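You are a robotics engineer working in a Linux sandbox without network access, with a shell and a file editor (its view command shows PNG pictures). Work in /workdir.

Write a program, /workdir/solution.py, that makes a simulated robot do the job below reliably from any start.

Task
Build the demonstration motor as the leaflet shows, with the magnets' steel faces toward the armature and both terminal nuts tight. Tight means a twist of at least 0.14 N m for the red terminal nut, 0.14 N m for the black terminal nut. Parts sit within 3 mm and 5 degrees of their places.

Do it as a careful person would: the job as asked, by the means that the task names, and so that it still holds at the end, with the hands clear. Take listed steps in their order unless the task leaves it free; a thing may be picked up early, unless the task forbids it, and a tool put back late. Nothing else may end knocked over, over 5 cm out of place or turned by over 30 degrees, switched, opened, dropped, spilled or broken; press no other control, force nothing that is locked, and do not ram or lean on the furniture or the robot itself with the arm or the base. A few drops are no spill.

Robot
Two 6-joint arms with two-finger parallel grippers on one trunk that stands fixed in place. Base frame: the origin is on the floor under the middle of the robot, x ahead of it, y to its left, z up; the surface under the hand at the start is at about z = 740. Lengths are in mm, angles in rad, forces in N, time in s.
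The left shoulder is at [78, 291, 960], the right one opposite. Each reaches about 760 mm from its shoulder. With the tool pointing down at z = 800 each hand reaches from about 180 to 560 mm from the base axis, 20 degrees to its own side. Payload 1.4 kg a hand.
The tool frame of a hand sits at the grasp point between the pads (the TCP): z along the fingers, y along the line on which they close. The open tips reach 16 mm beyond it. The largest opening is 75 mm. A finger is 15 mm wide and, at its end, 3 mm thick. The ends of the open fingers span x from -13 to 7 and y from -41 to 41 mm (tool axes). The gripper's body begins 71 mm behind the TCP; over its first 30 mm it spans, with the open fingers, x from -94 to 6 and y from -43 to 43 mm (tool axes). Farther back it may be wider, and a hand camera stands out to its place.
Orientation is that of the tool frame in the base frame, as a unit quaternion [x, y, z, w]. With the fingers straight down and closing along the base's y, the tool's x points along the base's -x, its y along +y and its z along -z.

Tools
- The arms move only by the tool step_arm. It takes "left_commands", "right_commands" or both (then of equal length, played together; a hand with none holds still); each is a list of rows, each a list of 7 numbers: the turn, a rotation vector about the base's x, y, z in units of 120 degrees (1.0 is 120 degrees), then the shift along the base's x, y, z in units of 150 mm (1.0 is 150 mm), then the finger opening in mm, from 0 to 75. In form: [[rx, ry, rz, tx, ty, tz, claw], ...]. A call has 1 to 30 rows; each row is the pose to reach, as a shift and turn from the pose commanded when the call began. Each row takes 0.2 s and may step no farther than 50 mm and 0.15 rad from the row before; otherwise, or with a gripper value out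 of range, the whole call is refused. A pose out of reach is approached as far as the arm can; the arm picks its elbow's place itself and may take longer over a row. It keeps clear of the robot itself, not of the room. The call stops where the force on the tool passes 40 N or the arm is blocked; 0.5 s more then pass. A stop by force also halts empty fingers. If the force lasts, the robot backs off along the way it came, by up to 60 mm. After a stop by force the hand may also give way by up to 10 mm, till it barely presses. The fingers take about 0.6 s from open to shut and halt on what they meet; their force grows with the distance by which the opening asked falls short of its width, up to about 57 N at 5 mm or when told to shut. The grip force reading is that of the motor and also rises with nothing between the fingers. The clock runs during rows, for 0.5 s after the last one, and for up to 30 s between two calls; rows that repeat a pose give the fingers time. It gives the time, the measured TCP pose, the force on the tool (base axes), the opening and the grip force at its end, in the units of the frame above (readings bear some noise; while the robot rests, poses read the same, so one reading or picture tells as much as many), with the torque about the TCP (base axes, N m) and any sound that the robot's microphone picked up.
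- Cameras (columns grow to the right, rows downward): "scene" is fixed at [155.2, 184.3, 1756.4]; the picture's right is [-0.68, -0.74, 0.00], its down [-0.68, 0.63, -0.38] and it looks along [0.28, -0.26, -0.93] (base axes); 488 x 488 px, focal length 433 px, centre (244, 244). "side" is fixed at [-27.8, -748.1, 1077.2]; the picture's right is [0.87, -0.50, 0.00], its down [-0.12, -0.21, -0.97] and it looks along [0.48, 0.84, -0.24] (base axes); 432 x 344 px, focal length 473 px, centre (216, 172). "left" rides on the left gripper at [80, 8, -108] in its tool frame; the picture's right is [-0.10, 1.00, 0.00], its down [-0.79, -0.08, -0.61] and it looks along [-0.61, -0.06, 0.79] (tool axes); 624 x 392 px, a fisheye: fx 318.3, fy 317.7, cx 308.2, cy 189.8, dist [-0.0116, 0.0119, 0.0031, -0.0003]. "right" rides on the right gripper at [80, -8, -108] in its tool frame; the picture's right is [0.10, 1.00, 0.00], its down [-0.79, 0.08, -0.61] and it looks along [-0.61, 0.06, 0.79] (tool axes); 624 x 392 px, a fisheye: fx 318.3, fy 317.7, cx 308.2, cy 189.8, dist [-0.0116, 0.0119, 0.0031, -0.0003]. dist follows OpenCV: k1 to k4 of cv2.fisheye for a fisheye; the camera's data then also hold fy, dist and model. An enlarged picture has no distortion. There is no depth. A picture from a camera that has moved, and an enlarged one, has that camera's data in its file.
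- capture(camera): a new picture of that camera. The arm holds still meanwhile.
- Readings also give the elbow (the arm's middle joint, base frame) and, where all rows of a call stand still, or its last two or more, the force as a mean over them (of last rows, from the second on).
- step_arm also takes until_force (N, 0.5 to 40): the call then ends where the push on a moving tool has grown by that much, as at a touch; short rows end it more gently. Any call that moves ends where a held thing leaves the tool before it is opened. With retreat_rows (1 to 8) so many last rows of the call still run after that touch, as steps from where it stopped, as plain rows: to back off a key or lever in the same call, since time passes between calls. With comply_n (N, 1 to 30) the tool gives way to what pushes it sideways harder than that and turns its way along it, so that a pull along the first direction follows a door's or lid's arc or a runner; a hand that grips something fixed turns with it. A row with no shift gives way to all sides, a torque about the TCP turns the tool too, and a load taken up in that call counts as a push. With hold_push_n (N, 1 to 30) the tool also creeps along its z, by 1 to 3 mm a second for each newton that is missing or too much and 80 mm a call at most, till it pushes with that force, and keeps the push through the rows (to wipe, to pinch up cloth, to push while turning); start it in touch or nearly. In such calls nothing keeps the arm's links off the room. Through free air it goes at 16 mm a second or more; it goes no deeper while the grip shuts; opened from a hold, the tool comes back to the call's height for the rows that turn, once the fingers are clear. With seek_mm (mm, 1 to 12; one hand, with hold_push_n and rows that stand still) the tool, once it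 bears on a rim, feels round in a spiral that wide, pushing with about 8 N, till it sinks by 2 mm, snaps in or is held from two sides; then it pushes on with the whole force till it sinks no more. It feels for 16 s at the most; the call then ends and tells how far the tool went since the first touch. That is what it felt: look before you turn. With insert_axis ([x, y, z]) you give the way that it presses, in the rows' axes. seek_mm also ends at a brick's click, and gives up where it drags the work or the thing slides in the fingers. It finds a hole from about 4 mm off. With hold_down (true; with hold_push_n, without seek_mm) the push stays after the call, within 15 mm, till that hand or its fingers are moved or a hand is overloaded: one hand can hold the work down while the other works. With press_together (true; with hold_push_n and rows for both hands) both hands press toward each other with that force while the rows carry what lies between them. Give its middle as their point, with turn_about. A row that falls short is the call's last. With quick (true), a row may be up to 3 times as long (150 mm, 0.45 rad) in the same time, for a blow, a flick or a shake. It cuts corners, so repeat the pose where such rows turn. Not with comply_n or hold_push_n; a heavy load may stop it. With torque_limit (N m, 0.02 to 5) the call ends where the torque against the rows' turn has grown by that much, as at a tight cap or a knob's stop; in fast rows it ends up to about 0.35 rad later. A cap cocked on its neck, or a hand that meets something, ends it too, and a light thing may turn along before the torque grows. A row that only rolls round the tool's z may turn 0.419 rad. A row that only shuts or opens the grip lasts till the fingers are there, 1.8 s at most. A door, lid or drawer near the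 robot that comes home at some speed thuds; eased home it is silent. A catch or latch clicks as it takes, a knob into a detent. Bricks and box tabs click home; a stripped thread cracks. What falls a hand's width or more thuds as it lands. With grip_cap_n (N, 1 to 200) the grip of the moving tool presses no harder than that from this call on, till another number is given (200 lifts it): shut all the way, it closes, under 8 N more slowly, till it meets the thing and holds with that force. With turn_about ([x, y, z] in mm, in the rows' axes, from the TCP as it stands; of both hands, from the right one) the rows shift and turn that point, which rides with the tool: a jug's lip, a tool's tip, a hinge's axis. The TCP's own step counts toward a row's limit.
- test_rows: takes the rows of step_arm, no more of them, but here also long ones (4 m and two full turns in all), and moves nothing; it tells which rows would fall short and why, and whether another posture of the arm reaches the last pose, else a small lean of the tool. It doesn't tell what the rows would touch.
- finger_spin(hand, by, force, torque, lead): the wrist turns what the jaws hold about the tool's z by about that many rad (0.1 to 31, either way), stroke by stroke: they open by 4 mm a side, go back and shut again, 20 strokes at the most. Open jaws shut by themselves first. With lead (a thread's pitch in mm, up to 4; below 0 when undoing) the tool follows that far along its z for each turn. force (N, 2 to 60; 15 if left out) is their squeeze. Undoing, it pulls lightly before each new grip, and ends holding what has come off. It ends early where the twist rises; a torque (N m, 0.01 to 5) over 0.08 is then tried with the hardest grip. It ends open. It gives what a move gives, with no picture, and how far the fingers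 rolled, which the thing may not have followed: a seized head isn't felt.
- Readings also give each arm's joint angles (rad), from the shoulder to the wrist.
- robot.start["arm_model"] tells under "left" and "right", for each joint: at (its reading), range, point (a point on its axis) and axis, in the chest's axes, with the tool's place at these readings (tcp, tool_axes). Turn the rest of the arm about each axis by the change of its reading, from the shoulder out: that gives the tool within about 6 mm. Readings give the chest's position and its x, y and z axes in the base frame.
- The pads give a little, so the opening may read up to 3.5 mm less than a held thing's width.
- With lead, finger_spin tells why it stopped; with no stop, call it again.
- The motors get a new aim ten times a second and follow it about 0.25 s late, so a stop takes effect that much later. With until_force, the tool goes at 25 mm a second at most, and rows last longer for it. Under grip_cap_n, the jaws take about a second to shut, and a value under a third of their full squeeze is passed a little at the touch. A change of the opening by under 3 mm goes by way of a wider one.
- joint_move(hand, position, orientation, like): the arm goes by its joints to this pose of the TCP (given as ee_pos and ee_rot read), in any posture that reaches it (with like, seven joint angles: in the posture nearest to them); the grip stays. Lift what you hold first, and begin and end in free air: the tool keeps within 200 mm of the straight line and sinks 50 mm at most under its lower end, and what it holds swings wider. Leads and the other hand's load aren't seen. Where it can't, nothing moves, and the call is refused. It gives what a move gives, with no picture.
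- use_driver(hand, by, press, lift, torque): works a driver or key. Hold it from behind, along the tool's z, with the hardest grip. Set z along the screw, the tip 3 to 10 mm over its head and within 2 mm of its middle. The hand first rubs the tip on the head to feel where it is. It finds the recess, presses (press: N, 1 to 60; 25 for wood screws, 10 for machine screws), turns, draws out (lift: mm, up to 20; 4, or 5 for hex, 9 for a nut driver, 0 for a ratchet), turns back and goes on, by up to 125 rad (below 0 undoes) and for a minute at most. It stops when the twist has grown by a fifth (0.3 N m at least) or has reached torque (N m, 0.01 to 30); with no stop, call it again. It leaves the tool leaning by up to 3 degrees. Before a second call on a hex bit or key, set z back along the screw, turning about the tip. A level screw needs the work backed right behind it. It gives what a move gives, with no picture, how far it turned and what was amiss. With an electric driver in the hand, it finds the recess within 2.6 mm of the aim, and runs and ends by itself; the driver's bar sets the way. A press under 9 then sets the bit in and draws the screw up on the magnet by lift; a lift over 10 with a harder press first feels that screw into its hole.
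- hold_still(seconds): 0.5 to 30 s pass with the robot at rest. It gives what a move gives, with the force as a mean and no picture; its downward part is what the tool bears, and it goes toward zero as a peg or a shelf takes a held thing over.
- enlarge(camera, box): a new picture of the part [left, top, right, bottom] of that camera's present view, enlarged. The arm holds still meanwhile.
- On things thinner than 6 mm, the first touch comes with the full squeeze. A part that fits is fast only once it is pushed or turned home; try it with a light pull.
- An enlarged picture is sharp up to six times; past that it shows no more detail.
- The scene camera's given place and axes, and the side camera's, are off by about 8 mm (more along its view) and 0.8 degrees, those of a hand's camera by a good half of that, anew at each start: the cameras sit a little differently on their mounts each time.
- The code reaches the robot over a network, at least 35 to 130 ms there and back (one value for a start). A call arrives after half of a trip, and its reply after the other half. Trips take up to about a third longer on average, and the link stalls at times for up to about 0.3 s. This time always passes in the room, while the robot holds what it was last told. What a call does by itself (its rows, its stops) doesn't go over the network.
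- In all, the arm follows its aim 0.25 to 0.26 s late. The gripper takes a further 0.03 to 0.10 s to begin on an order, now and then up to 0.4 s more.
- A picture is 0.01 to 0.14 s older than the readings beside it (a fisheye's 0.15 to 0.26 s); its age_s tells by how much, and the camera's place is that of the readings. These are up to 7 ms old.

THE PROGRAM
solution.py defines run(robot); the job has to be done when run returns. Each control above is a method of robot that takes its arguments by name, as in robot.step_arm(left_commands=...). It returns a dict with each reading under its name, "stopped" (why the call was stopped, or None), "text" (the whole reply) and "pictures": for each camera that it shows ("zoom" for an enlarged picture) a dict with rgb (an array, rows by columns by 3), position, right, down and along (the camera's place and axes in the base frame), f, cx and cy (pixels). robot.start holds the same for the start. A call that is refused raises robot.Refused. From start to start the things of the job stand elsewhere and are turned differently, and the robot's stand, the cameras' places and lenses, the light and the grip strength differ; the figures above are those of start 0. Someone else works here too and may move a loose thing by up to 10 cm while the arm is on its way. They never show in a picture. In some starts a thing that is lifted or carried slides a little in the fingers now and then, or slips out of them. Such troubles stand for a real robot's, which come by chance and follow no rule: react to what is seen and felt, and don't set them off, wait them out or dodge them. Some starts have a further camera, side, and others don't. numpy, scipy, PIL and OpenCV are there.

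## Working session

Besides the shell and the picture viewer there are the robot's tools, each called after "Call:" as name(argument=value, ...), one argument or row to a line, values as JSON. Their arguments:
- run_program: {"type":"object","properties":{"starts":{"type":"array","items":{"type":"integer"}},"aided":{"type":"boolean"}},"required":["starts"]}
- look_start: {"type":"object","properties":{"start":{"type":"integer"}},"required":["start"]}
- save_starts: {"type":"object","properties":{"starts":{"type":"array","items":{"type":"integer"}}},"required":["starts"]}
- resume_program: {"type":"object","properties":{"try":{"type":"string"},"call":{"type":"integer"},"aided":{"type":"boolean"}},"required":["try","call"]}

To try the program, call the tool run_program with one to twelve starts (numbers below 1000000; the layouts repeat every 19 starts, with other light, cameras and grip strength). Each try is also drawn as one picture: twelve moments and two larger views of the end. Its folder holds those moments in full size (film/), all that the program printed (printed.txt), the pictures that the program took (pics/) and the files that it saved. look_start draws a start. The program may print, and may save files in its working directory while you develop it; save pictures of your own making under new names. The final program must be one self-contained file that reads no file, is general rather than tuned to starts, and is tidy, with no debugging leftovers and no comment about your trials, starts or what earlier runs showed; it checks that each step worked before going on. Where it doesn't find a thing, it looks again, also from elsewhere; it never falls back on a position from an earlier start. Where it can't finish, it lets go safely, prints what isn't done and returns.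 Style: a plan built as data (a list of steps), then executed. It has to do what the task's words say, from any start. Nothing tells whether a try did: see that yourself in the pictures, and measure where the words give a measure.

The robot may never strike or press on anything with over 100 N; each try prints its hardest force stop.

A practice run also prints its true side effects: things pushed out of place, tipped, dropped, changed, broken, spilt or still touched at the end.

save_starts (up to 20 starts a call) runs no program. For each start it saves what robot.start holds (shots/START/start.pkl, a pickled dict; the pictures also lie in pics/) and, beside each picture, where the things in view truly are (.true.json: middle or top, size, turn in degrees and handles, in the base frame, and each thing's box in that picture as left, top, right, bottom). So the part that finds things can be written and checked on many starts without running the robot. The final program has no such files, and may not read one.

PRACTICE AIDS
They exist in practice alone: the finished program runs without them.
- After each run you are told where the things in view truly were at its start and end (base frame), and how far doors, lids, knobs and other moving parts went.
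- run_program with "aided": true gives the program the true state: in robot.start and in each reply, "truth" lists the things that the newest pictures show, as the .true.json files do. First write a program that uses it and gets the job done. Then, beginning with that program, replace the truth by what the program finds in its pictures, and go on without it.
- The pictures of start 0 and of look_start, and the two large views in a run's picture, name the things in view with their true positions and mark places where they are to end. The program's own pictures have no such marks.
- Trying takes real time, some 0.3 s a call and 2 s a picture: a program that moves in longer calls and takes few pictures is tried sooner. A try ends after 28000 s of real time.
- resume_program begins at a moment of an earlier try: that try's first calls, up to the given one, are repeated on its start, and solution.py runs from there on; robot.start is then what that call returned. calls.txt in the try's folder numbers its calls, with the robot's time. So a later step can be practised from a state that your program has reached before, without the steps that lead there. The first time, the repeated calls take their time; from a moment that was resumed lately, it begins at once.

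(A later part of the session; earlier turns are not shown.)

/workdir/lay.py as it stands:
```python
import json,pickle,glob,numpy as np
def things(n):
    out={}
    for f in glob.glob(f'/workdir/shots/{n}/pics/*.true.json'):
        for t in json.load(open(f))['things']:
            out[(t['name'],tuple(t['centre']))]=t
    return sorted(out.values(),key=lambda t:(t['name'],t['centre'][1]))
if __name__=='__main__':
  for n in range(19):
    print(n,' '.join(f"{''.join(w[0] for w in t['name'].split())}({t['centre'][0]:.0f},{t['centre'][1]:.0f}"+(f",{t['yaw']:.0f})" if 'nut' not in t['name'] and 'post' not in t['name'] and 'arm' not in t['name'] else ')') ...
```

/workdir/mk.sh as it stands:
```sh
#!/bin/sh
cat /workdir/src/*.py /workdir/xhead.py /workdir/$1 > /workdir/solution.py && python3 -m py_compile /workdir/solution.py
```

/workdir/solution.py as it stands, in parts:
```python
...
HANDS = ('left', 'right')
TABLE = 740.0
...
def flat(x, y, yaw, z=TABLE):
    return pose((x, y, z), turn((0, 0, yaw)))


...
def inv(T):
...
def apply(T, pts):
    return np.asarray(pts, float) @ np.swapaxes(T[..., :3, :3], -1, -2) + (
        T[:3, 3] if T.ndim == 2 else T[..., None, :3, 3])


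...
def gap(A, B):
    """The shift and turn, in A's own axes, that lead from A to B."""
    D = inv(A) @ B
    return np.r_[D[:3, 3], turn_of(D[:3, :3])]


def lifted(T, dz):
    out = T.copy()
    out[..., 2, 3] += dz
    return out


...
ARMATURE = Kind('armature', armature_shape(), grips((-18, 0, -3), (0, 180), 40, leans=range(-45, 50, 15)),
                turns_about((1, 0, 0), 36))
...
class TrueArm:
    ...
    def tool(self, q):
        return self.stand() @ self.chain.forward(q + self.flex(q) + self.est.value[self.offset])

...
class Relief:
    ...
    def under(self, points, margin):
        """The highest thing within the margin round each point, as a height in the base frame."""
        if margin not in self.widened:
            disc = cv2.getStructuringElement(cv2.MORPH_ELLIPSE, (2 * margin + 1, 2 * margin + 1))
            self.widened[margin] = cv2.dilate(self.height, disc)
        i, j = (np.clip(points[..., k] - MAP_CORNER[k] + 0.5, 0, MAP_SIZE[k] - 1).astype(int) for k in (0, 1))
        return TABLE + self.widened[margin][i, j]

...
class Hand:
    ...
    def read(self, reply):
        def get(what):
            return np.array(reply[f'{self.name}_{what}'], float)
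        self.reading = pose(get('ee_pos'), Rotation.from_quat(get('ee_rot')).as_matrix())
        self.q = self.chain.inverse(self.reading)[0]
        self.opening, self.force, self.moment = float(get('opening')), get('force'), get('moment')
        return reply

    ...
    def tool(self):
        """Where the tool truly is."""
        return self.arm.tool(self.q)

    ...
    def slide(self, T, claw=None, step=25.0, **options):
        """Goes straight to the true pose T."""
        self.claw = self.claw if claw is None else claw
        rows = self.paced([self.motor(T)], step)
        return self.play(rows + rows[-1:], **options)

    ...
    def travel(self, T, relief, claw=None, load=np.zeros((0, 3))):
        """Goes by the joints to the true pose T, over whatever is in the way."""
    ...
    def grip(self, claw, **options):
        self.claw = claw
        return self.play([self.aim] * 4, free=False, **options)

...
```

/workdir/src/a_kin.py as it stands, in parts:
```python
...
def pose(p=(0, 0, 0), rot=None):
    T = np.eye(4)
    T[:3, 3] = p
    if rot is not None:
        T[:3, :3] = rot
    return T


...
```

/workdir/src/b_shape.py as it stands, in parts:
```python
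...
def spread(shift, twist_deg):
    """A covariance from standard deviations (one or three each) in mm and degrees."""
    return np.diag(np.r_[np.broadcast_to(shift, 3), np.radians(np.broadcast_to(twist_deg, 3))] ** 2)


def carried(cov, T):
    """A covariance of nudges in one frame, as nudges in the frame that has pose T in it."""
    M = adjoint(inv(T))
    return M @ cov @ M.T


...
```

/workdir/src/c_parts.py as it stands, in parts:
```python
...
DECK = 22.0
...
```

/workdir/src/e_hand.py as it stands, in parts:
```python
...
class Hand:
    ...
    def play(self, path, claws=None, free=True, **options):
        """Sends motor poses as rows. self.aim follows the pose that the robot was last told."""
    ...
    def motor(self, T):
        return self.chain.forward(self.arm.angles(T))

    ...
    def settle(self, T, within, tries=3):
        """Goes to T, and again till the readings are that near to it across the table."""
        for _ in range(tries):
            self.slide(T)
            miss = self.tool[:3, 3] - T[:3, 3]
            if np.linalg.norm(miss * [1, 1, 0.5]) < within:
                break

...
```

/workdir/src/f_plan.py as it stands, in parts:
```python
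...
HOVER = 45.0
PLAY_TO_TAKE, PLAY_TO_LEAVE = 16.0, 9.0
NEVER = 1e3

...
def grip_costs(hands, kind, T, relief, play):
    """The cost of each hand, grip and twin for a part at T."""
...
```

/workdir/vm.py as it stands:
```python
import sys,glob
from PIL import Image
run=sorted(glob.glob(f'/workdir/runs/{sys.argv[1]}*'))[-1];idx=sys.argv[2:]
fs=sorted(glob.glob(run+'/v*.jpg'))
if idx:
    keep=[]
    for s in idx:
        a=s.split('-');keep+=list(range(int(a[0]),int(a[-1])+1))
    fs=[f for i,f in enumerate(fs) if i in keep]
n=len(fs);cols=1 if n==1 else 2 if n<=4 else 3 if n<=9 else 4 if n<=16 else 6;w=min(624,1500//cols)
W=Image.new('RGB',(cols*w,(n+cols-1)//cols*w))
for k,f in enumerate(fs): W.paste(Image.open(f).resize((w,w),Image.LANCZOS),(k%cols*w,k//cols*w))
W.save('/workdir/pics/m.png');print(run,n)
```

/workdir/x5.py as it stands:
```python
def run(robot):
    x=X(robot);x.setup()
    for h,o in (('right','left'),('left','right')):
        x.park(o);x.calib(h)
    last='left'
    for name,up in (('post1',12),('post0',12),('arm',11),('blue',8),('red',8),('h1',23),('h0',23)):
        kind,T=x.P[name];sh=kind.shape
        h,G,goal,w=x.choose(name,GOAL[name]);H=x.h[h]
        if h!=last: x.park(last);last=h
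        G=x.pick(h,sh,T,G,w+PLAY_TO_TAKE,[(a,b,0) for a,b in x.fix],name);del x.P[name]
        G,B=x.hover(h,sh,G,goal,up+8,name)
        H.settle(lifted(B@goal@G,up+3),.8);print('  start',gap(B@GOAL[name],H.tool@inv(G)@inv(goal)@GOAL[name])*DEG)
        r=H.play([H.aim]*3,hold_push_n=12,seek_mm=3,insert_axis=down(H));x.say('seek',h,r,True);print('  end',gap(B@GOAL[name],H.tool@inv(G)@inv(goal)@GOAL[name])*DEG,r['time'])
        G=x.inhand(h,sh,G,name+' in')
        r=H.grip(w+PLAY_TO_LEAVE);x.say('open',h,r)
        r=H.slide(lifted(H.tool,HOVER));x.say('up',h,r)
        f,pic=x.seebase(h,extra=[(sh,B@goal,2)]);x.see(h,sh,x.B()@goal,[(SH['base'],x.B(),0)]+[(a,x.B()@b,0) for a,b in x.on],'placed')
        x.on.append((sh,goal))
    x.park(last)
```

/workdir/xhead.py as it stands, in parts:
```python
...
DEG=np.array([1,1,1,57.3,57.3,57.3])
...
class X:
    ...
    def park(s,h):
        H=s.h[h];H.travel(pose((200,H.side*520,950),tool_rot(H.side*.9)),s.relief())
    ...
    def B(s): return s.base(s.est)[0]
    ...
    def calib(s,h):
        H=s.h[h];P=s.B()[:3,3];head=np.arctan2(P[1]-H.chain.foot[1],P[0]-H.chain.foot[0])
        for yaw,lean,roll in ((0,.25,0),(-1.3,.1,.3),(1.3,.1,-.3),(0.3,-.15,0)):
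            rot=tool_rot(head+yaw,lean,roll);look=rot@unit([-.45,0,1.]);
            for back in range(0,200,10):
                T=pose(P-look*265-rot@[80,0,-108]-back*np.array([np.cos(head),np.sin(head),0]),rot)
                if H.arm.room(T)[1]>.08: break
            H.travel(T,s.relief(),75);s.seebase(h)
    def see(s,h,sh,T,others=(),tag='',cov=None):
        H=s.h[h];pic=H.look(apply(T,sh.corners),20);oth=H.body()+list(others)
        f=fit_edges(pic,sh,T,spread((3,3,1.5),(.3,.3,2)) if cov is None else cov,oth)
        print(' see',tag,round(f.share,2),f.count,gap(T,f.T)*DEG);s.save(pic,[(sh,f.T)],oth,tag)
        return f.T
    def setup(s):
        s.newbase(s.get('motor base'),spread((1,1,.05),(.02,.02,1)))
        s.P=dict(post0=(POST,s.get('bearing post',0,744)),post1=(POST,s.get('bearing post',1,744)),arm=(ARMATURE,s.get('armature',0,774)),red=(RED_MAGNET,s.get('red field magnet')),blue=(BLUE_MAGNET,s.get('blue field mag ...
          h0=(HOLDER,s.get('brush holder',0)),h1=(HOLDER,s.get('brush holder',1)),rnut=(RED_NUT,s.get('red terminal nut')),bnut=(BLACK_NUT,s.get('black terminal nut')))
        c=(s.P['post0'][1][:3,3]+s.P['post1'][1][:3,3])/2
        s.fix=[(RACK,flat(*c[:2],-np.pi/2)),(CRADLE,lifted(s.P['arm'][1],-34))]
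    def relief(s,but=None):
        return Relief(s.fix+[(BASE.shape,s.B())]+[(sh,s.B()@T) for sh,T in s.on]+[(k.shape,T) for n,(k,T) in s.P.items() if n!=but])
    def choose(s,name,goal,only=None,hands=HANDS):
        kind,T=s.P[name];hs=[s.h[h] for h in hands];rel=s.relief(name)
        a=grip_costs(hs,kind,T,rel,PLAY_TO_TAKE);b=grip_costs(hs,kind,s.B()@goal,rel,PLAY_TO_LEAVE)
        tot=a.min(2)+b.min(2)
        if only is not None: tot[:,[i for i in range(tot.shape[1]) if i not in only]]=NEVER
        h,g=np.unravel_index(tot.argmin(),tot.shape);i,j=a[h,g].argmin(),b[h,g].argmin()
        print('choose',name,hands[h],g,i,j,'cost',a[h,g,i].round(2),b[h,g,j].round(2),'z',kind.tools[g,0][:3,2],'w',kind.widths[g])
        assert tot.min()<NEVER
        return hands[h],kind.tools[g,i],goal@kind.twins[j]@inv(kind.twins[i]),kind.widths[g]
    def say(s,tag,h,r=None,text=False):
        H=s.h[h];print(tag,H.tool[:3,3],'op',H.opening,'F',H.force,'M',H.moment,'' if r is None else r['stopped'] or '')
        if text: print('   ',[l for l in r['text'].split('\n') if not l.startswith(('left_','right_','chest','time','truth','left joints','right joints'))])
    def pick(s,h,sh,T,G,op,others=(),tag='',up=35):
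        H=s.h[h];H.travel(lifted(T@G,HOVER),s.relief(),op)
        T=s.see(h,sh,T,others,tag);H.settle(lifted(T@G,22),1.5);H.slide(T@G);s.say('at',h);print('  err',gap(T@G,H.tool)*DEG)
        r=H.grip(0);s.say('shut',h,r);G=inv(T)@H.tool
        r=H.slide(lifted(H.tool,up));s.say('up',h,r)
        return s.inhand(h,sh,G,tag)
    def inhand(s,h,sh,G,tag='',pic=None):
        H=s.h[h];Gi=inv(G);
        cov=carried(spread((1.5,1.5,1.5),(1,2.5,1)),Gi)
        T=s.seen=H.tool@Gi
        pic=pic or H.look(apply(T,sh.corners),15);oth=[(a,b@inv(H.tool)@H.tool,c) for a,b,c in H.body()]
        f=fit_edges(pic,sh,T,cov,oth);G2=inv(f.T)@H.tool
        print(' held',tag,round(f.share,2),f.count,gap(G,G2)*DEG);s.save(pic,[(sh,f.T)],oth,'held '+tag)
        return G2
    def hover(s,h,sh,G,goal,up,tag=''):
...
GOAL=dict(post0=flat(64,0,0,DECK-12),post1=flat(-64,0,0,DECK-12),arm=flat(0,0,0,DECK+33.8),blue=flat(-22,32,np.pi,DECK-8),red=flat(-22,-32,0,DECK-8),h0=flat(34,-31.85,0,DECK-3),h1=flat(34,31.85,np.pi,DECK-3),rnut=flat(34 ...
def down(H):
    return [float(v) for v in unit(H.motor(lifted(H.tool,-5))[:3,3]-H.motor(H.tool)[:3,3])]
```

```bash
cd /workdir && cat >> src/f_plan.py <<'E'


def free_spots(relief, count=7):
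    """Open places on the table, well apart, beginning with those that both arms reach best."""
    grid = np.array([(x, y, TABLE) for x in range(230, 520, 15) for y in range(-450, 451, 15)], float)
    near = np.hypot(grid[:, 0] - 340, 0.6 * grid[:, 1])
    near += 120 * (relief.under(grid, 70) > TABLE) + 1e4 * (relief.under(grid, 45) > TABLE)
    spots = []
    for _ in range(count):
        if near.min() < 1e4:
            spots.append(grid[near.argmin(), :2])
            near += 1e4 * (np.linalg.norm(grid[:, :2] - spots[-1], axis=1) < 110)
    return spots


class Move:
    """One pick and place: the hand, its pose on the part, the grip's width and where the part goes."""

    def __init__(self, hand, grip, width, target, final, cost):
        self.hand, self.grip, self.width, self.target, self.final, self.cost = hand, grip, width, target, final, cost


def next_move(hands, kind, T, goal, goal_costs, relief, extra=0.0):
    """The first move of the cheapest way to the goal, if need be by way of the table; None if there is none."""
    take = grip_costs(hands, kind, T, relief, PLAY_TO_TAKE) + extra
    targets, leave, onward = [goal], goal_costs[None], np.zeros(1)
    if (take.min(2) + goal_costs.min(2)).min() > RELAY:
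        rests = kind.rests if T[2, 2] < 0.9 else kind.rests[:1]
        yaws = np.radians(np.arange(0, 360, 30))
        relays = [(flat(x, y, yaw) @ rest, rest[2, 2] < 0.9) for x, y in free_spots(relief) for rest in rests
                  for yaw in (yaws if len(kind.twins) < 3 or rest[2, 2] < 0.9 or kind is ARMATURE else yaws[:1])]
        targets += [R for R, _ in relays]
        leave = np.array([goal_costs] + [grip_costs(hands, kind, R, relief, PLAY_TO_TAKE) for R, _ in relays])
        fee = RELAY + np.array([0.0] + [2.0 * lying for _, lying in relays])
        onward = np.r_[0, np.full(len(relays), NEVER)]
        for _ in range(3):
            best = (leave.min(3) + onward[:, None, None]).min(0)
            onward[1:] = (fee + (leave.min(3) + best).min((1, 2)))[1:]
    total = take.min(2) + leave.min(3) + onward[:, None, None]
    if total.min() >= NEVER:
        return None
    n, h, g = np.unravel_index(total.argmin(), total.shape)
    i, j = take[h, g].argmin(), leave[n, h, g].argmin()
    target = targets[n] @ kind.twins[j] @ inv(kind.twins[i])
    return Move(hands[h], kind.tools[g, i], kind.widths[g], target, n == 0, total.min())
E
sed -i 's/^NEVER = 1e3/NEVER = 1e3\nRELAY = 2.5/' src/f_plan.py
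python3 - <<'E'
s=open('xhead.py').read()
a=s.index("    def choose(");b=s.index("    def say(")
s=s[:a]+'''    def choose(s,name,goal):
        kind,T=s.P[name];hs=[s.h[h] for h in HANDS];rel=s.relief(name)
        b=grip_costs(hs,kind,s.B()@goal,rel,PLAY_TO_LEAVE)
        if 'nut' in name:
            b[:,1:]=NEVER;b=ndimage.maximum_filter1d(b,7,axis=2,mode='wrap')
        m=next_move(hs,kind,T,s.B()@goal,b,rel)
        print('choose',name,m.hand.name,'final' if m.final else m.target[:3,3],'cost',m.cost.round(2),'z',m.grip[:3,2],m.grip[:3,3],'w',m.width)
        return m
    def fetch(s,name):
        while True:
            kind,T=s.P[name];sh=kind.shape;m=s.choose(name,GOAL[name]);h=m.hand.name;H=m.hand
            if h!=s.last: s.park(s.last);s.last=h
            G=s.pick(h,sh,T,m.grip,m.width+PLAY_TO_TAKE,[(a,b,0) for a,b in s.fix],name);del s.P[name]
            if m.final: return h,G,inv(s.B())@m.target,m.width
            H.travel(lifted(m.target@G,25),s.relief(),load=apply(inv(G),sh.p[::5]));H.slide(lifted(m.target@G,8))
            r=H.slide(lifted(m.target@G,-2));s.say('down',h,r);print('  err',gap(m.target,H.tool@inv(G))*DEG)
            H.grip(m.width+PLAY_TO_TAKE);H.slide(lifted(H.tool,HOVER));s.P[name]=(kind,s.see(h,sh,m.target,tag='relay'))
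'''+s[b:]
open('xhead.py','w').write(s)
s=open('x5.py').read()
a=s.index("        kind,T=x.P");b=s.index("        G,B=x.hover")
s=s[:a]+"        sh=x.P[name][0].shape;h,G,goal,w=x.fetch(name);H=x.h[h]\n"+s[b:]
s=s.replace("    last='left'","    x.last='left'").replace("x.park(last)","x.park(x.last)")
open('x5.py','w').write(s)
E
./mk.sh x5.py; cat > t1.py <<'E'
exec(open('solution.py').read())
import json
from lay import things
class R: pass
r=R();r.start=pickle.load(open('shots/7/start.pkl','rb'));r.start['truth']=things(7)
x=X(r);x.setup()
for name in GOAL:
    t=time.time()
    while True:
        m=x.choose(name,GOAL[name])
        if m.final: break
        x.P[name]=(x.P[name][0],m.target)
    x.on.append((x.P.pop(name)[0].shape,GOAL[name]));print(time.time()-t)
E
python3 t1.py
```

```text
choose post0 left final cost 0.26 z [ 0.    0.26 -0.97] [-0.   -3.55 42.4 ] w 7.9
0.01800084114074707
choose post1 left final cost 0.21 z [ 0.    0.26 -0.97] [-0.   -3.55 42.4 ] w 7.9
0.016938209533691406
choose arm left final cost 0.41 z [ 0.    0.5  -0.87] [-19.    -3.5    6.06] w 40.0
0.01758599281311035
choose blue right final cost 1.84 z [ 0.  0. -1.] [-0. -3. 54.] w 35.6
0.017746925354003906
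choose red right final cost 1.21 z [ 0.    0.26 -0.97] [-0.   -7.55 53.4 ] w 35.6
0.01814436912536621
choose h0 right [335. 135. 740.] cost 5.13 z [ 0.5   0.   -0.87] [-5.87  0.   19.16] w 46.0
choose h0 right final cost 1.31 z [ 0.    0.26 -0.97] [ -0.   -15.55  22.9 ] w 16.0
0.6677358150482178
choose h1 right [ 335. -165.  740.] cost 4.94 z [ 0.26  0.   -0.97] [-3.55  0.   20.4 ] w 46.0
choose h1 right final cost 1.31 z [ 0.   -0.26 -0.97] [-0.   -8.45 22.9 ] w 16.0
0.6716775894165039
choose rnut right final cost 0.44 z [ 0.  0. -1.] [ 0.   0.  19.5] w 19.6
0.030513763427734375
choose bnut right [230.   0. 740.] cost 3.1 z [ 0.  0. -1.] [ 0.   0.  19.5] w 19.6
choose bnut left final cost 0.6 z [ 0.  0. -1.] [ 0.   0.  19.5] w 19.6
0.6401562690734863
```

Call:
run_program(
  starts=[7],
  aided=true,
)

```text
start 7: the program ran to its end; ended at 388 s after 190 calls; force stops 0; side effects: none; picture: runs/011_start7/film.png
truly, at the start (base frame, mm): motor base middle [398.0, -11.0, 760.0], turned 4.0 degrees; armature middle [640.0, 165.0, 774.0], turned -90.0 degrees; bearing post middle [520.0, 180.0, 771.0], turned -90.0 degrees; red field magnet middle [508.0, -272.0, 770.0], turned -46.0 degrees; brush holder middle [618.0, -187.0, 762.0], turned -8.0 degrees; bearing post middle [520.0, 120.0, 771.0], turned -90.0 degrees; blue field magnet middle [396.0, -314.0, 770.0], turned -153.0 degrees; brush holder middle [559.0, -122.0, 762.0], turned 11.0 degrees; red terminal nut middle [551.0, -209.0, 747.0], turned 174.0 degrees; black terminal nut middle [474.0, -136.0, 747.0], turned -135.0 degrees
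truly, at the end (base frame, mm): motor base middle [398.0, -11.0, 760.0], turned 4.0 degrees; armature middle [397.0, -12.0, 796.0], turned 4.0 degrees; bearing post middle [334.0, -17.0, 777.0], turned -176.0 degrees; red field magnet middle [386.0, -71.0, 770.0], turned 21.0 degrees; brush holder middle [419.0, -44.0, 784.0], turned -5.0 degrees; bearing post middle [462.0, -7.0, 777.0], turned -175.0 degrees; blue field magnet middle [374.0, 17.0, 790.0], turned -175.0 degrees; brush holder middle [415.0, 24.0, 784.0], turned -174.0 degrees; red terminal nut middle [551.0, -209.0, 747.0], turned 174.0 degrees; black terminal nut middle [474.0, -136.0, 747.0], turned -135.0 degrees; feeder deck middle [285.0, 910.0, 785.0], turned -90.0 degrees
  0.27]
  part vs goal [ 0.62 -0.19 31.75  0.61 -0.16  0.01]
  start [ 0.15 -0.83 22.15 -0.02  0.04  0.07]
seek [428.66  24.81 803.73] op 15.1 F [ 0.  -0.3 10.3] M [0.12 0.03 0.05] 
    ['the right tool went since the first touch: [0.2, 0.4, -0.7]']
  end [-0.18 -3.19 20.67 -2.89  3.37 -0.7 ] 308.8
 held h1 in 0.65 187 [ 0.75 -0.04 -0.51 -0.08 -0.45  0.11]
open [422.72  18.41 781.6 ] op 24.9 F [2.4 1.2 1.9] M [ 0.03  0.15 -0.01] 
up [415.34  10.25 792.05] op 25.0 F [ 1.8  0.1 -1. ] M [0.04 0.03 0.02] 
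 base right 0.71 315 [-0.45  0.34 -0.12  0.28  0.12  0.03]
 see placed 0.38 31 [-4.34 -1.54 -0.17 -0.   -0.03  0.78]
choose h0 right [335. 135. 740.] cost 5.13 z [ 0.5   0.   -0.87] [-5.87  0.   19.16] w 46.0
 see h0 0.84 313 [ 2.88  0.01  0.43 -0.14 -0.07  0.13]
at [ 616.23 -186.33  761.24] op 62.0 F [-0.3  0.1  0.4] M [ 0.    0.04 -0.01] 
  err [-1.84  0.37 -0.86 -0.08 -0.46  0.04]
shut [ 616.34 -185.91  759.92] op 46.0 F [-0.7 -0.6  2.1] M [ 0.05  0.02 -0.01] 
up [ 614.21 -186.81  783.96] op 46.0 F [-1.1 -1.  -0.6] M [ 0.02 -0.04  0.01] 
 held h0 0.75 198 [-0.78 -1.18 -0.19 -0.48 -0.08  0.41]
down [332.03 133.94 761.69] op 46.0 F [ 0.2 -0.6 -0.1] M [-0.05  0.02 -0.03] 
  err [ 1.13 -0.78  1.63 -0.28 -0.05 -0.12]
 see relay 0.86 313 [ 1.09 -0.82  1.19  0.12  0.05 -0.58]
choose h0 left final cost 1.3 z [ 0.   -0.26 -0.97] [-0.    0.55 22.9 ] w 16.0
 see h0 0.83 293 [ 1.57 -1.04 -0.09 -0.19  0.27  0.15]
at [337.85 132.35 765.1 ] op 32.4 F [1.7 0.  0.6] M [0.03 0.04 0.02] 
  err [-1.59  0.07 -0.72 -0.04 -0.    0.13]
shut [337.76 132.05 765.1 ] op 14.9 F [-0.8  1.5  1.5] M [0.03 0.02 0.01] 
up [335.17 132.57 795.07] op 14.9 F [ 0.6 -0.6  0. ] M [ 0.02 -0.01  0.  ] 
 held h0 0.77 214 [-0.65 -0.32 -0.26  0.23 -0.07 -0.1 ]
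 held h0 0.84 214 [-0.06  0.02  0.1  -0.03 -0.1  -0.36]
 base left 0.78 157 [-0.88 -1.6  -0.76  0.7  -0.07  0.09]
  base moved
  part vs goal [ 1.47  1.88 34.62 -1.11 -0.21 -0.43]
  start [ 0.43 -0.04 23.74  0.29 -0.04  0.34]
seek [434.76 -41.11 802.99] op 14.9 F [-2.6  1.9  8.8] M [-0.11 -0.02  0.02] 
    ['the left tool went since the first touch: [-0.2, 0.1, -0.7]']
  end [ 2.79  0.17 20.09 -5.18 -4.34  0.13] 378.7
 held h0 in 0.61 215 [ 0.34  0.09 -0.91 -0.06  0.19 -0.11]
open [423.67 -30.69 782.79] op 24.8 F [ 0.3 -0.6  3.5] M [0.09 0.1  0.05] 
up [418.54 -19.93 793.12] op 24.8 F [ 2.4 -2.4 -0.3] M [-0.02 -0.01 -0.02] 
 base left 0.69 378 [0.18 4.21 0.29 0.07 0.3  0.09]
  base moved
 see placed 0.29 24 [-3.39 -2.85  1.15  0.05  0.04  0.72]
```

```bash
cd /workdir; grep -v '^ base\|^  err\|^at ' runs/011_start7/printed.txt | head -100; python3 vm.py 011
```

```text
choose post1 left final cost 0.21 z [ 0.    0.26 -0.97] [-0.   -3.55 42.4 ] w 7.9
 see post1 0.74 156 [-1.8  -0.41  0.4   0.03  0.13  0.7 ]
shut [518.85 182.55 790.47] op 7.5 F [-0.6 -1.1  0. ] M [ 0.03 -0.01  0.01] 
up [513.96 184.29 812.82] op 7.5 F [ 0.4  0.  -1.2] M [ 0.   -0.02  0.03] 
 held post1 0.72 120 [-0.21 -1.04 -0.72 -0.69  0.11 -0.19]
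 held post1 0.76 122 [-0.84 -0.22  1.44 -0.02  1.52  0.2 ]
  part vs goal [-4.84  0.05 27.45  2.44  0.02  0.59]
  start [-0.52 -0.07 15.11 -0.23  0.09 -0.19]
seek [334.66 -15.81 795.77] op 7.8 F [-1.8  2.1  8.7] M [-0.05  0.03  0.09] 
    ['the left tool went since the first touch: [-0.1, 0.2, -0.1]']
  end [ 1.58  0.35  0.04 -0.72 -0.24 -0.39] 76.9
 held post1 in 0.58 118 [ 0.6   0.11  1.6  -0.67  4.63 -0.45]
open [334.97 -14.54 784.25] op 16.7 F [0.2 0.  0.7] M [0.03 0.02 0.  ] 
up [335.3  -13.12 805.84] op 16.7 F [-0.9 -0.6 -0.7] M [0.02 0.   0.  ] 
 see placed 0.61 158 [-0.78 -0.28 -0.01  0.04 -0.11 -0.34]
choose post0 left final cost 0.21 z [ 0.    0.26 -0.97] [-0.   -3.55 42.4 ] w 7.9
 see post0 0.72 157 [-2.18 -0.54  0.54  0.27  0.13  0.7 ]
shut [515.83 122.66 785.92] op 7.5 F [-1.2  0.  -0.6] M [ 0.02 -0.03 -0.03] 
up [511.89 122.95 809.05] op 7.5 F [ 3.8 -1.7 -1.1] M [-0.02  0.03 -0.05] 
 held post0 0.67 107 [-0.16 -0.97 -0.32 -0.57  1.39 -0.19]
 held post0 0.77 108 [-0.2  -0.07  0.46  0.05 -0.    0.15]
  part vs goal [-1.86 -1.52 24.59  0.2  -0.13  0.47]
  start [-0.15  0.37 12.48 -0.11  0.16  0.05]
seek [462.89  -1.27 790.7 ] op 7.5 F [-3.6  2.6  7. ] M [-0.07  0.06  0.09] 
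    ['the left tool went since the first touch: [0.1, 0.1, -0.1]']
  end [ 2.29  1.39 -0.19 -0.53  0.05 -0.34] 118.5
 held post0 in 0.59 105 [ 0.43  0.46 -0.95 -0.23 -1.37 -1.7 ]
open [463.03  -1.18 776.94] op 16.7 F [-1.  -0.2  5.1] M [ 0.06  0.03 -0.02] 
up [463.18  -0.86 790.45] op 16.4 F [ 0.2 -0.9 -0.8] M [-0.02  0.02  0.03] 
 see placed 0.73 157 [-1.35 -0.96  0.5  -0.21  0.01 -0.29]
choose arm left final cost 0.41 z [ 0.    0.5  -0.87] [-19.    -3.5    6.06] w 40.0
 see arm 0.74 420 [-4.52 -0.96  0.25 -0.03  0.23  0.88]
shut [635.29 189.19 779.49] op 39.3 F [-1.7 -0.2  0.2] M [-0.02 -0.02 -0.05] 
up [631.45 189.67 791.87] op 39.3 F [ 1.4 -0.2 -1.8] M [ 0.02  0.01 -0.02] 
 held arm 0.72 357 [ 0.09  0.31 -0.37 -0.06 -0.09 -0.08]
 held arm 0.72 357 [ 0.05  0.02 -0.03 -0.06  0.02  0.01]
  part vs goal [ 0.92 -7.15 18.06  0.63  0.28  0.28]
  start [-0.89  1.62 13.05 -0.05  0.04  0.11]
seek [377.8  -13.3  801.62] op 39.3 F [-3.3  3.7  6.1] M [ 0.02 -0.25  0.14] 
    ['the left tool went since the first touch: [-0.3, -0.1, -0.8]']
  end [ 0.27  0.4  -1.8  -1.87 -0.74  0.24] 159.8
 held arm in 0.64 360 [ 0.46 -0.18 -0.64 -0.04 -1.1  -0.23]
open [377.72 -14.4  793.31] op 49.8 F [-0.2 -0.7  1.2] M [-0.01  0.05  0.  ] 
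up [375.3  -13.41 817.03] op 49.8 F [ 2.9 -2.7 -0.4] M [0.   0.07 0.  ] 
 see placed 0.67 407 [-0.48 -1.57 -0.36 -0.01  0.02 -0.12]
choose blue right final cost 1.76 z [ 0.  0. -1.] [-0.  1. 52.] w 35.6
 see blue 0.72 299 [-3.71  2.91  1.74  0.38 -0.27  0.39]
shut [ 399.86 -315.25  796.79] op 35.7 F [-0.3  0.1  1.4] M [ 0.02  0.03 -0.01] 
up [ 394.93 -316.15  822.72] op 35.5 F [-0.4  1.3 -2.5] M [ 0.   -0.04 -0.02] 
 held blue 0.7 281 [-1.33 -1.31  0.43 -1.21  0.27 -0.46]
 held blue 0.6 321 [-0.36  0.23 -0.57 -1.46 -3.87 -1.39]
  part vs goal [-2.32  6.46 16.62  3.8   1.6  -1.48]
  start [ 0.37  2.03 10.31  0.74 -0.01  0.04]
seek [372.53  24.   817.03] op 35.5 F [-2.7 -3.8  6.6] M [0.   0.04 0.03] 
    ['the right tool went since the first touch: [0.2, 0.8, -0.3]']
  end [-0.67 -1.29  7.75  0.92  1.4  -0.44] 205.9
 held blue in 0.5 281 [ 0.18 -0.33 -0.56  1.78  0.27  1.24]
open [372.89  28.59 801.9 ] op 44.4 F [ 0.2 -0.7  0.7] M [-0.07 -0.03  0.06] 
up [371.18  33.03 819.68] op 44.4 F [ 0.8  0.9 -1.8] M [-0.01 -0.02 -0.02] 
 see placed 0.53 150 [ 0.04  6.53 -0.66 -0.15 -0.05 -0.02]
choose red right final cost 1.21 z [ 0.    0.26 -0.97] [-0.   -7.55 53.4 ] w 35.6
 see red 0.86 245 [ 3.69  1.59  0.23  0.76 -0.19  0.03]
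shut [ 505.74 -279.51  794.37] op 35.6 F [1.  0.1 1.3] M [-0.02 -0.01  0.01] 
up [ 500.68 -280.12  817.2 ] op 35.6 F [-0.1  0.4 -1.8] M [ 0.    0.01 -0.03] 
 held red 0.78 183 [-0.44 -0.01  0.07  0.2   0.63  0.01]
 held red 0.81 187 [-1.43 -0.4   2.41 -0.09 -4.26 -0.07]
  part vs goal [-0.81 -7.93 17.77 -3.68 -0.19 -0.17]
  start [-2.61 -2.41 10.58 -0.59  0.32 -0.17]
seek [378.37 -49.31 816.5 ] op 35.6 F [-1.3 -2.8  8.1] M [-0.11  0.14  0.05] 
    ['the right tool went since the first touch: [0.2, 0.5, 0.2]']
  end [-2.25  0.02  9.79 -0.04 -0.59 -1.15] 245.2
 held red in 0.87 181 [ 3.03 -0.21 -4.45 -0.43  0.71 -0.28]
open [378.55 -47.6  803.09] op 44.9 F [-0.5 -0.9  1.2] M [-0.03  0.04 -0.04] 
up [378.86 -44.2  827.99] op 44.9 F [ 0.2  0.  -2.3] M [-0.02 -0.02 -0.02] 
 see placed 0.77 238 [-0.53  3.67  7.79  0.33  0.17 -1.38]
choose h1 right [ 335. -165.  740.] cost 5.13 z [ 0.5   0.   -0.87] [-5.87  0.   19.16] w 46.0
 see h1 0.86 313 [ 1.08 -1.33 -0.06 -0.22  0.12  0.4 ]
shut [ 555.48 -124.42  759.76] op 45.7 F [ 0.4 -0.6  0.1] M [0.01 0.01 0.03] 
up [ 553.46 -126.1   785.27] op 45.7 F [ 0.   0.8 -0.5] M [ 0.02 -0.02 -0.01] 
 held h1 0.72 193 [ 0.56 -0.06 -0.79 -0.22 -0.43  0.13]
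down [ 331.27 -168.32  761.71] op 45.6 F [-1.2 -0.4  5.9] M [-0.12  0.   -0.02] 
 see relay 0.86 313 [ 1.06 -0.33  0.26  0.05  0.11 -0.73]
choose h1 right final cost 1.3 z [ 0.   -0.26 -0.97] [-0.    0.55 22.9 ] w 16.0
 see h1 0.86 227 [ 1.74  1.09  0.52 -0.25 -0.06  0.15]
shut [ 335.48 -162.48  764.  ] op 15.1 F [ 0.   0.3 -0.6] M [0.01 0.03 0.  ] 
up [ 332.27 -163.14  794.85] op 15.1 F [ 0.2 -0.2 -0.5] M [-0.03  0.02 -0.01] 
 held h1 0.82 187 [-0.25  0.51 -0.66 -0.25  0.32 -0.46]
 held h1 0.82 187 [ 0.2  -0.17 -0.13 -0.1  -0.16  0.17]
  part vs goal [ 0.62 -0.19 31.75  0.61 -0.16  0.01]
  start [ 0.15 -0.83 22.15 -0.02  0.04  0.07]
seek [428.66  24.81 803.73] op 15.1 F [ 0.  -0.3 10.3] M [0.12 0.03 0.05] 
    ['the right tool went since the first touch: [0.2, 0.4, -0.7]']
  end [-0.18 -3.19 20.67 -2.89  3.37 -0.7 ] 308.8
 held h1 in 0.65 187 [ 0.75 -0.04 -0.51 -0.08 -0.45  0.11]
open [422.72  18.41 781.6 ] op 24.9 F [2.4 1.2 1.9] M [ 0.03  0.15 -0.01] 
up [415.34  10.25 792.05] op 25.0 F [ 1.8  0.1 -1. ] M [0.04 0.03 0.02] 
 see placed 0.38 31 [-4.34 -1.54 -0.17 -0.   -0.03  0.78]
choose h0 right [335. 135. 740.] cost 5.13 z [ 0.5   0.   -0.87] [-5.87  0.   19.16] w 46.0
 see h0 0.84 313 [ 2.88  0.01  0.43 -0.14 -0.07  0.13]
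shut [ 616.34 -185.91  759.92] op 46.0 F [-0.7 -0.6  2.1] M [ 0.05  0.02 -0.01] 
/workdir/runs/011_start7 63
```

View /workdir/pics/m.png

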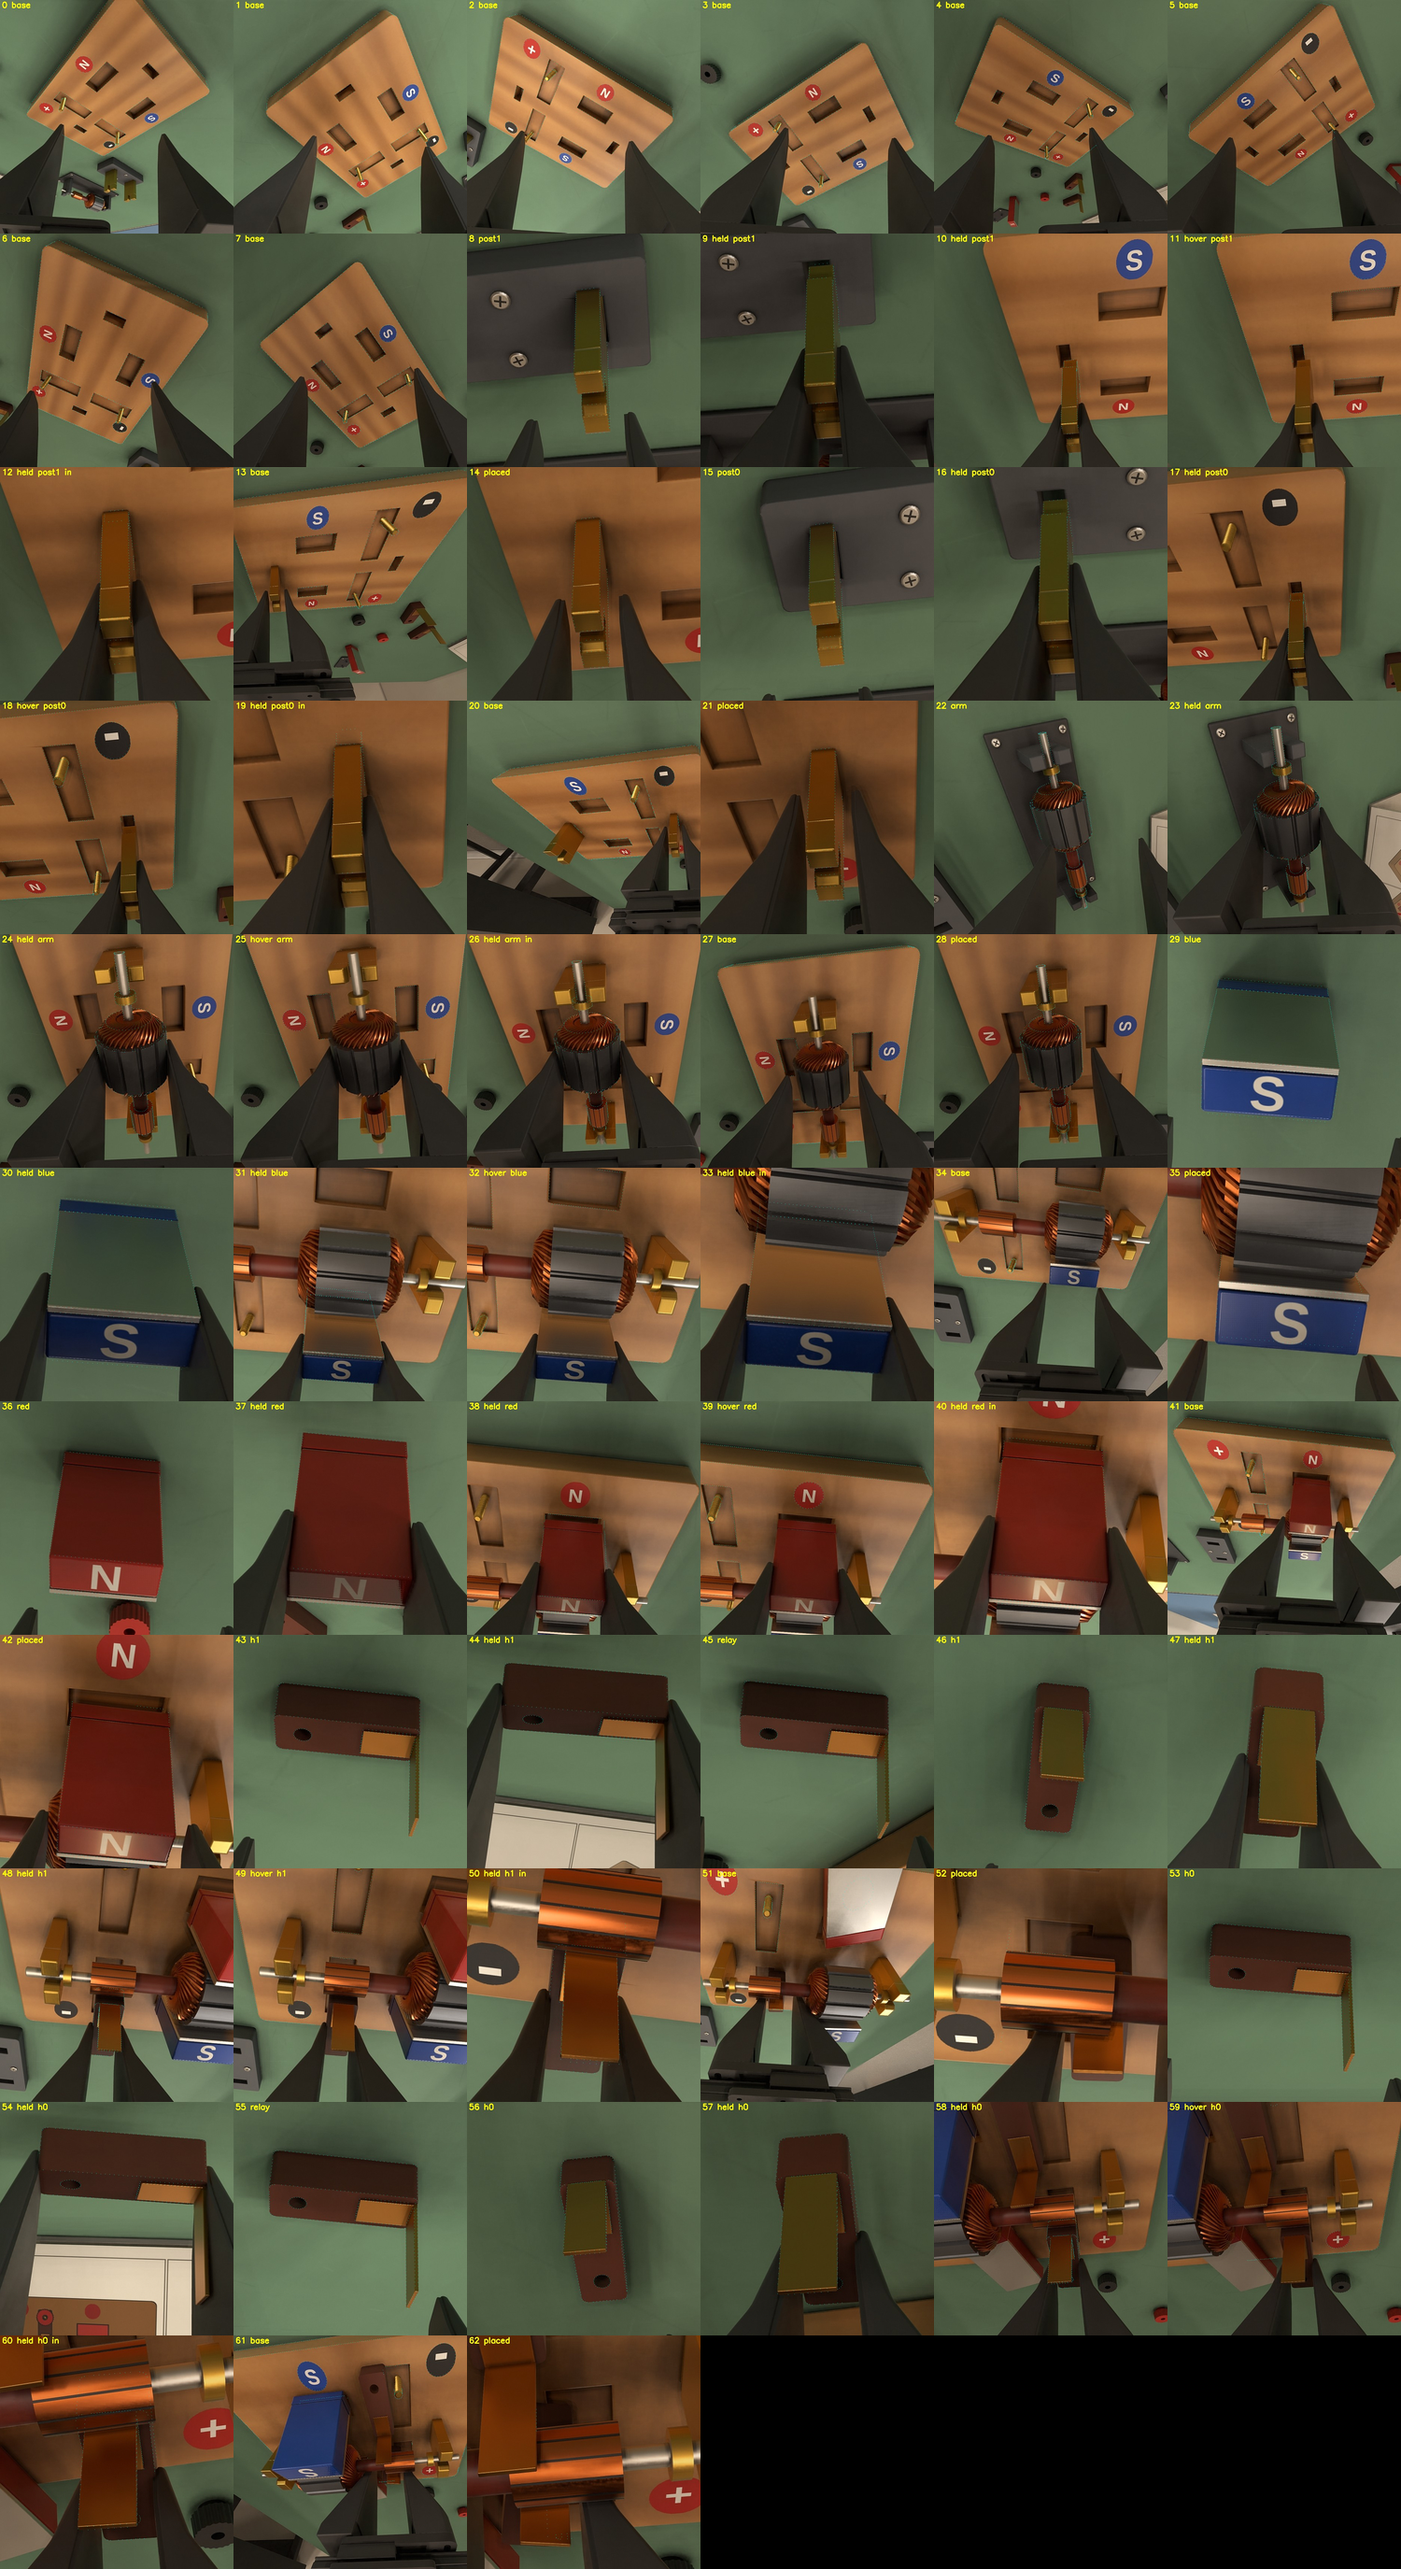

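```bash
cd /workdir
python3 - <<'E'
s=open('xhead.py').read()
s=s.replace("cov=carried(spread((1.5,1.5,1.5),(1,2.5,1)),Gi)","cov=carried(spread((1.2,.7,.8),(.5,.5,.5)),Gi)")
open('xhead.py','w').write(s)
E
cat > x6.py <<'E'
def run(robot):
    x=X(robot);x.setup();rng=np.random.default_rng(1);out=[]
    for h,o in (('right','left'),('left','right')):
        x.park(o);x.calib(h)
    x.last='left'
    for name,up in (('post1',12),('red',8),('h1',22.5),('bnut',9.5)):
        sh=x.P[name][0].shape;h,G,goal,w=x.fetch(name);H=x.h[h]
        G,B=x.hover(h,sh,G,goal,up+6,name)
        at=lambda dx,dy,dz: B@pose((dx,dy,dz))@goal@G
        key=np.array([0,-14.1,0]) if name=='h1' else np.zeros(3)
        def where(): return apply(inv(B)@H.tool@inv(G),key)-apply(goal,key)
        def go(pts,free=False): return H.play([H.motor(at(*p)) for p in pts],free=free)
        H.settle(at(0,0,up+4),.8)
        for k in range(36):
            d=rng.normal(size=2)*.9
            go([(*d,up+4)]*3,True);a=where()
            go([(*d,up+1),(*d,up-2),(*d,up-5),(*d,up-5)]);b=where()
            out.append((name,'tap',d,a,b,H.force,H.tool))
        for k in range(8):
            ang=k*np.pi/4+.3;d=2*np.array([np.cos(ang),np.sin(ang)])
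            go([(*d,up+4)]*3,True);a=where()
            go([(*d,up+1),(*d,up-2),(*d,up-4)]);b0=where()
            t=np.arange(29)/28;R=(4,7)[k%2]
            go([(*(d+R*s**.7*np.array([np.cos(s*19),np.sin(s*19)])),up-4-s) for s in t]+[(*d,up-5)]);b=where()
            print(name,'spiral',R,a,b0,b,H.force)
        G,B=x.hover(h,sh,G,goal,up+6,name)
        for k in range(3):
            ang=k*2.1+.3;d=2*np.array([np.cos(ang),np.sin(ang)])
            H.settle(at(*d,up+4),1.2);a=where();t0=robot.hold_still(seconds=.5)['time']
            r=H.play([H.aim]*3,hold_push_n=6,seek_mm=9,insert_axis=down(H));print(name,'seek',a,where(),round(r['time']-t0,1),r['text'].split('\n')[-1][-90:])
            H.slide(lifted(H.tool,25));H.slide(at(0,0,up+8))
        G,B=x.hover(h,sh,G,goal,up+6,name)
        for k in range(20):
            d=rng.normal(size=2)*.8*(k>0)
            go([(*d,up+4)]*3,True);go([(*d,up+1),(*d,up-2),(*d,up-5),(*d,up-5)])
            if where()[2]<up-2.5: break
        print('taps',k+1,where())
        for dz in (0,-4,-8,-12): go([(0,0,dz)]*4);print(' push',dz,where(),H.force)
        go([(0,0,0)]*3)
        r=H.grip(w+PLAY_TO_LEAVE);x.say('open',h,r)
        r=H.slide(lifted(H.tool,HOVER))
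        x.on.append((sh,goal))
        pickle.dump(out,open('log.pkl','wb'))
    x.park(x.last)
E
./mk.sh x6.py
```

```text
(no output)
```

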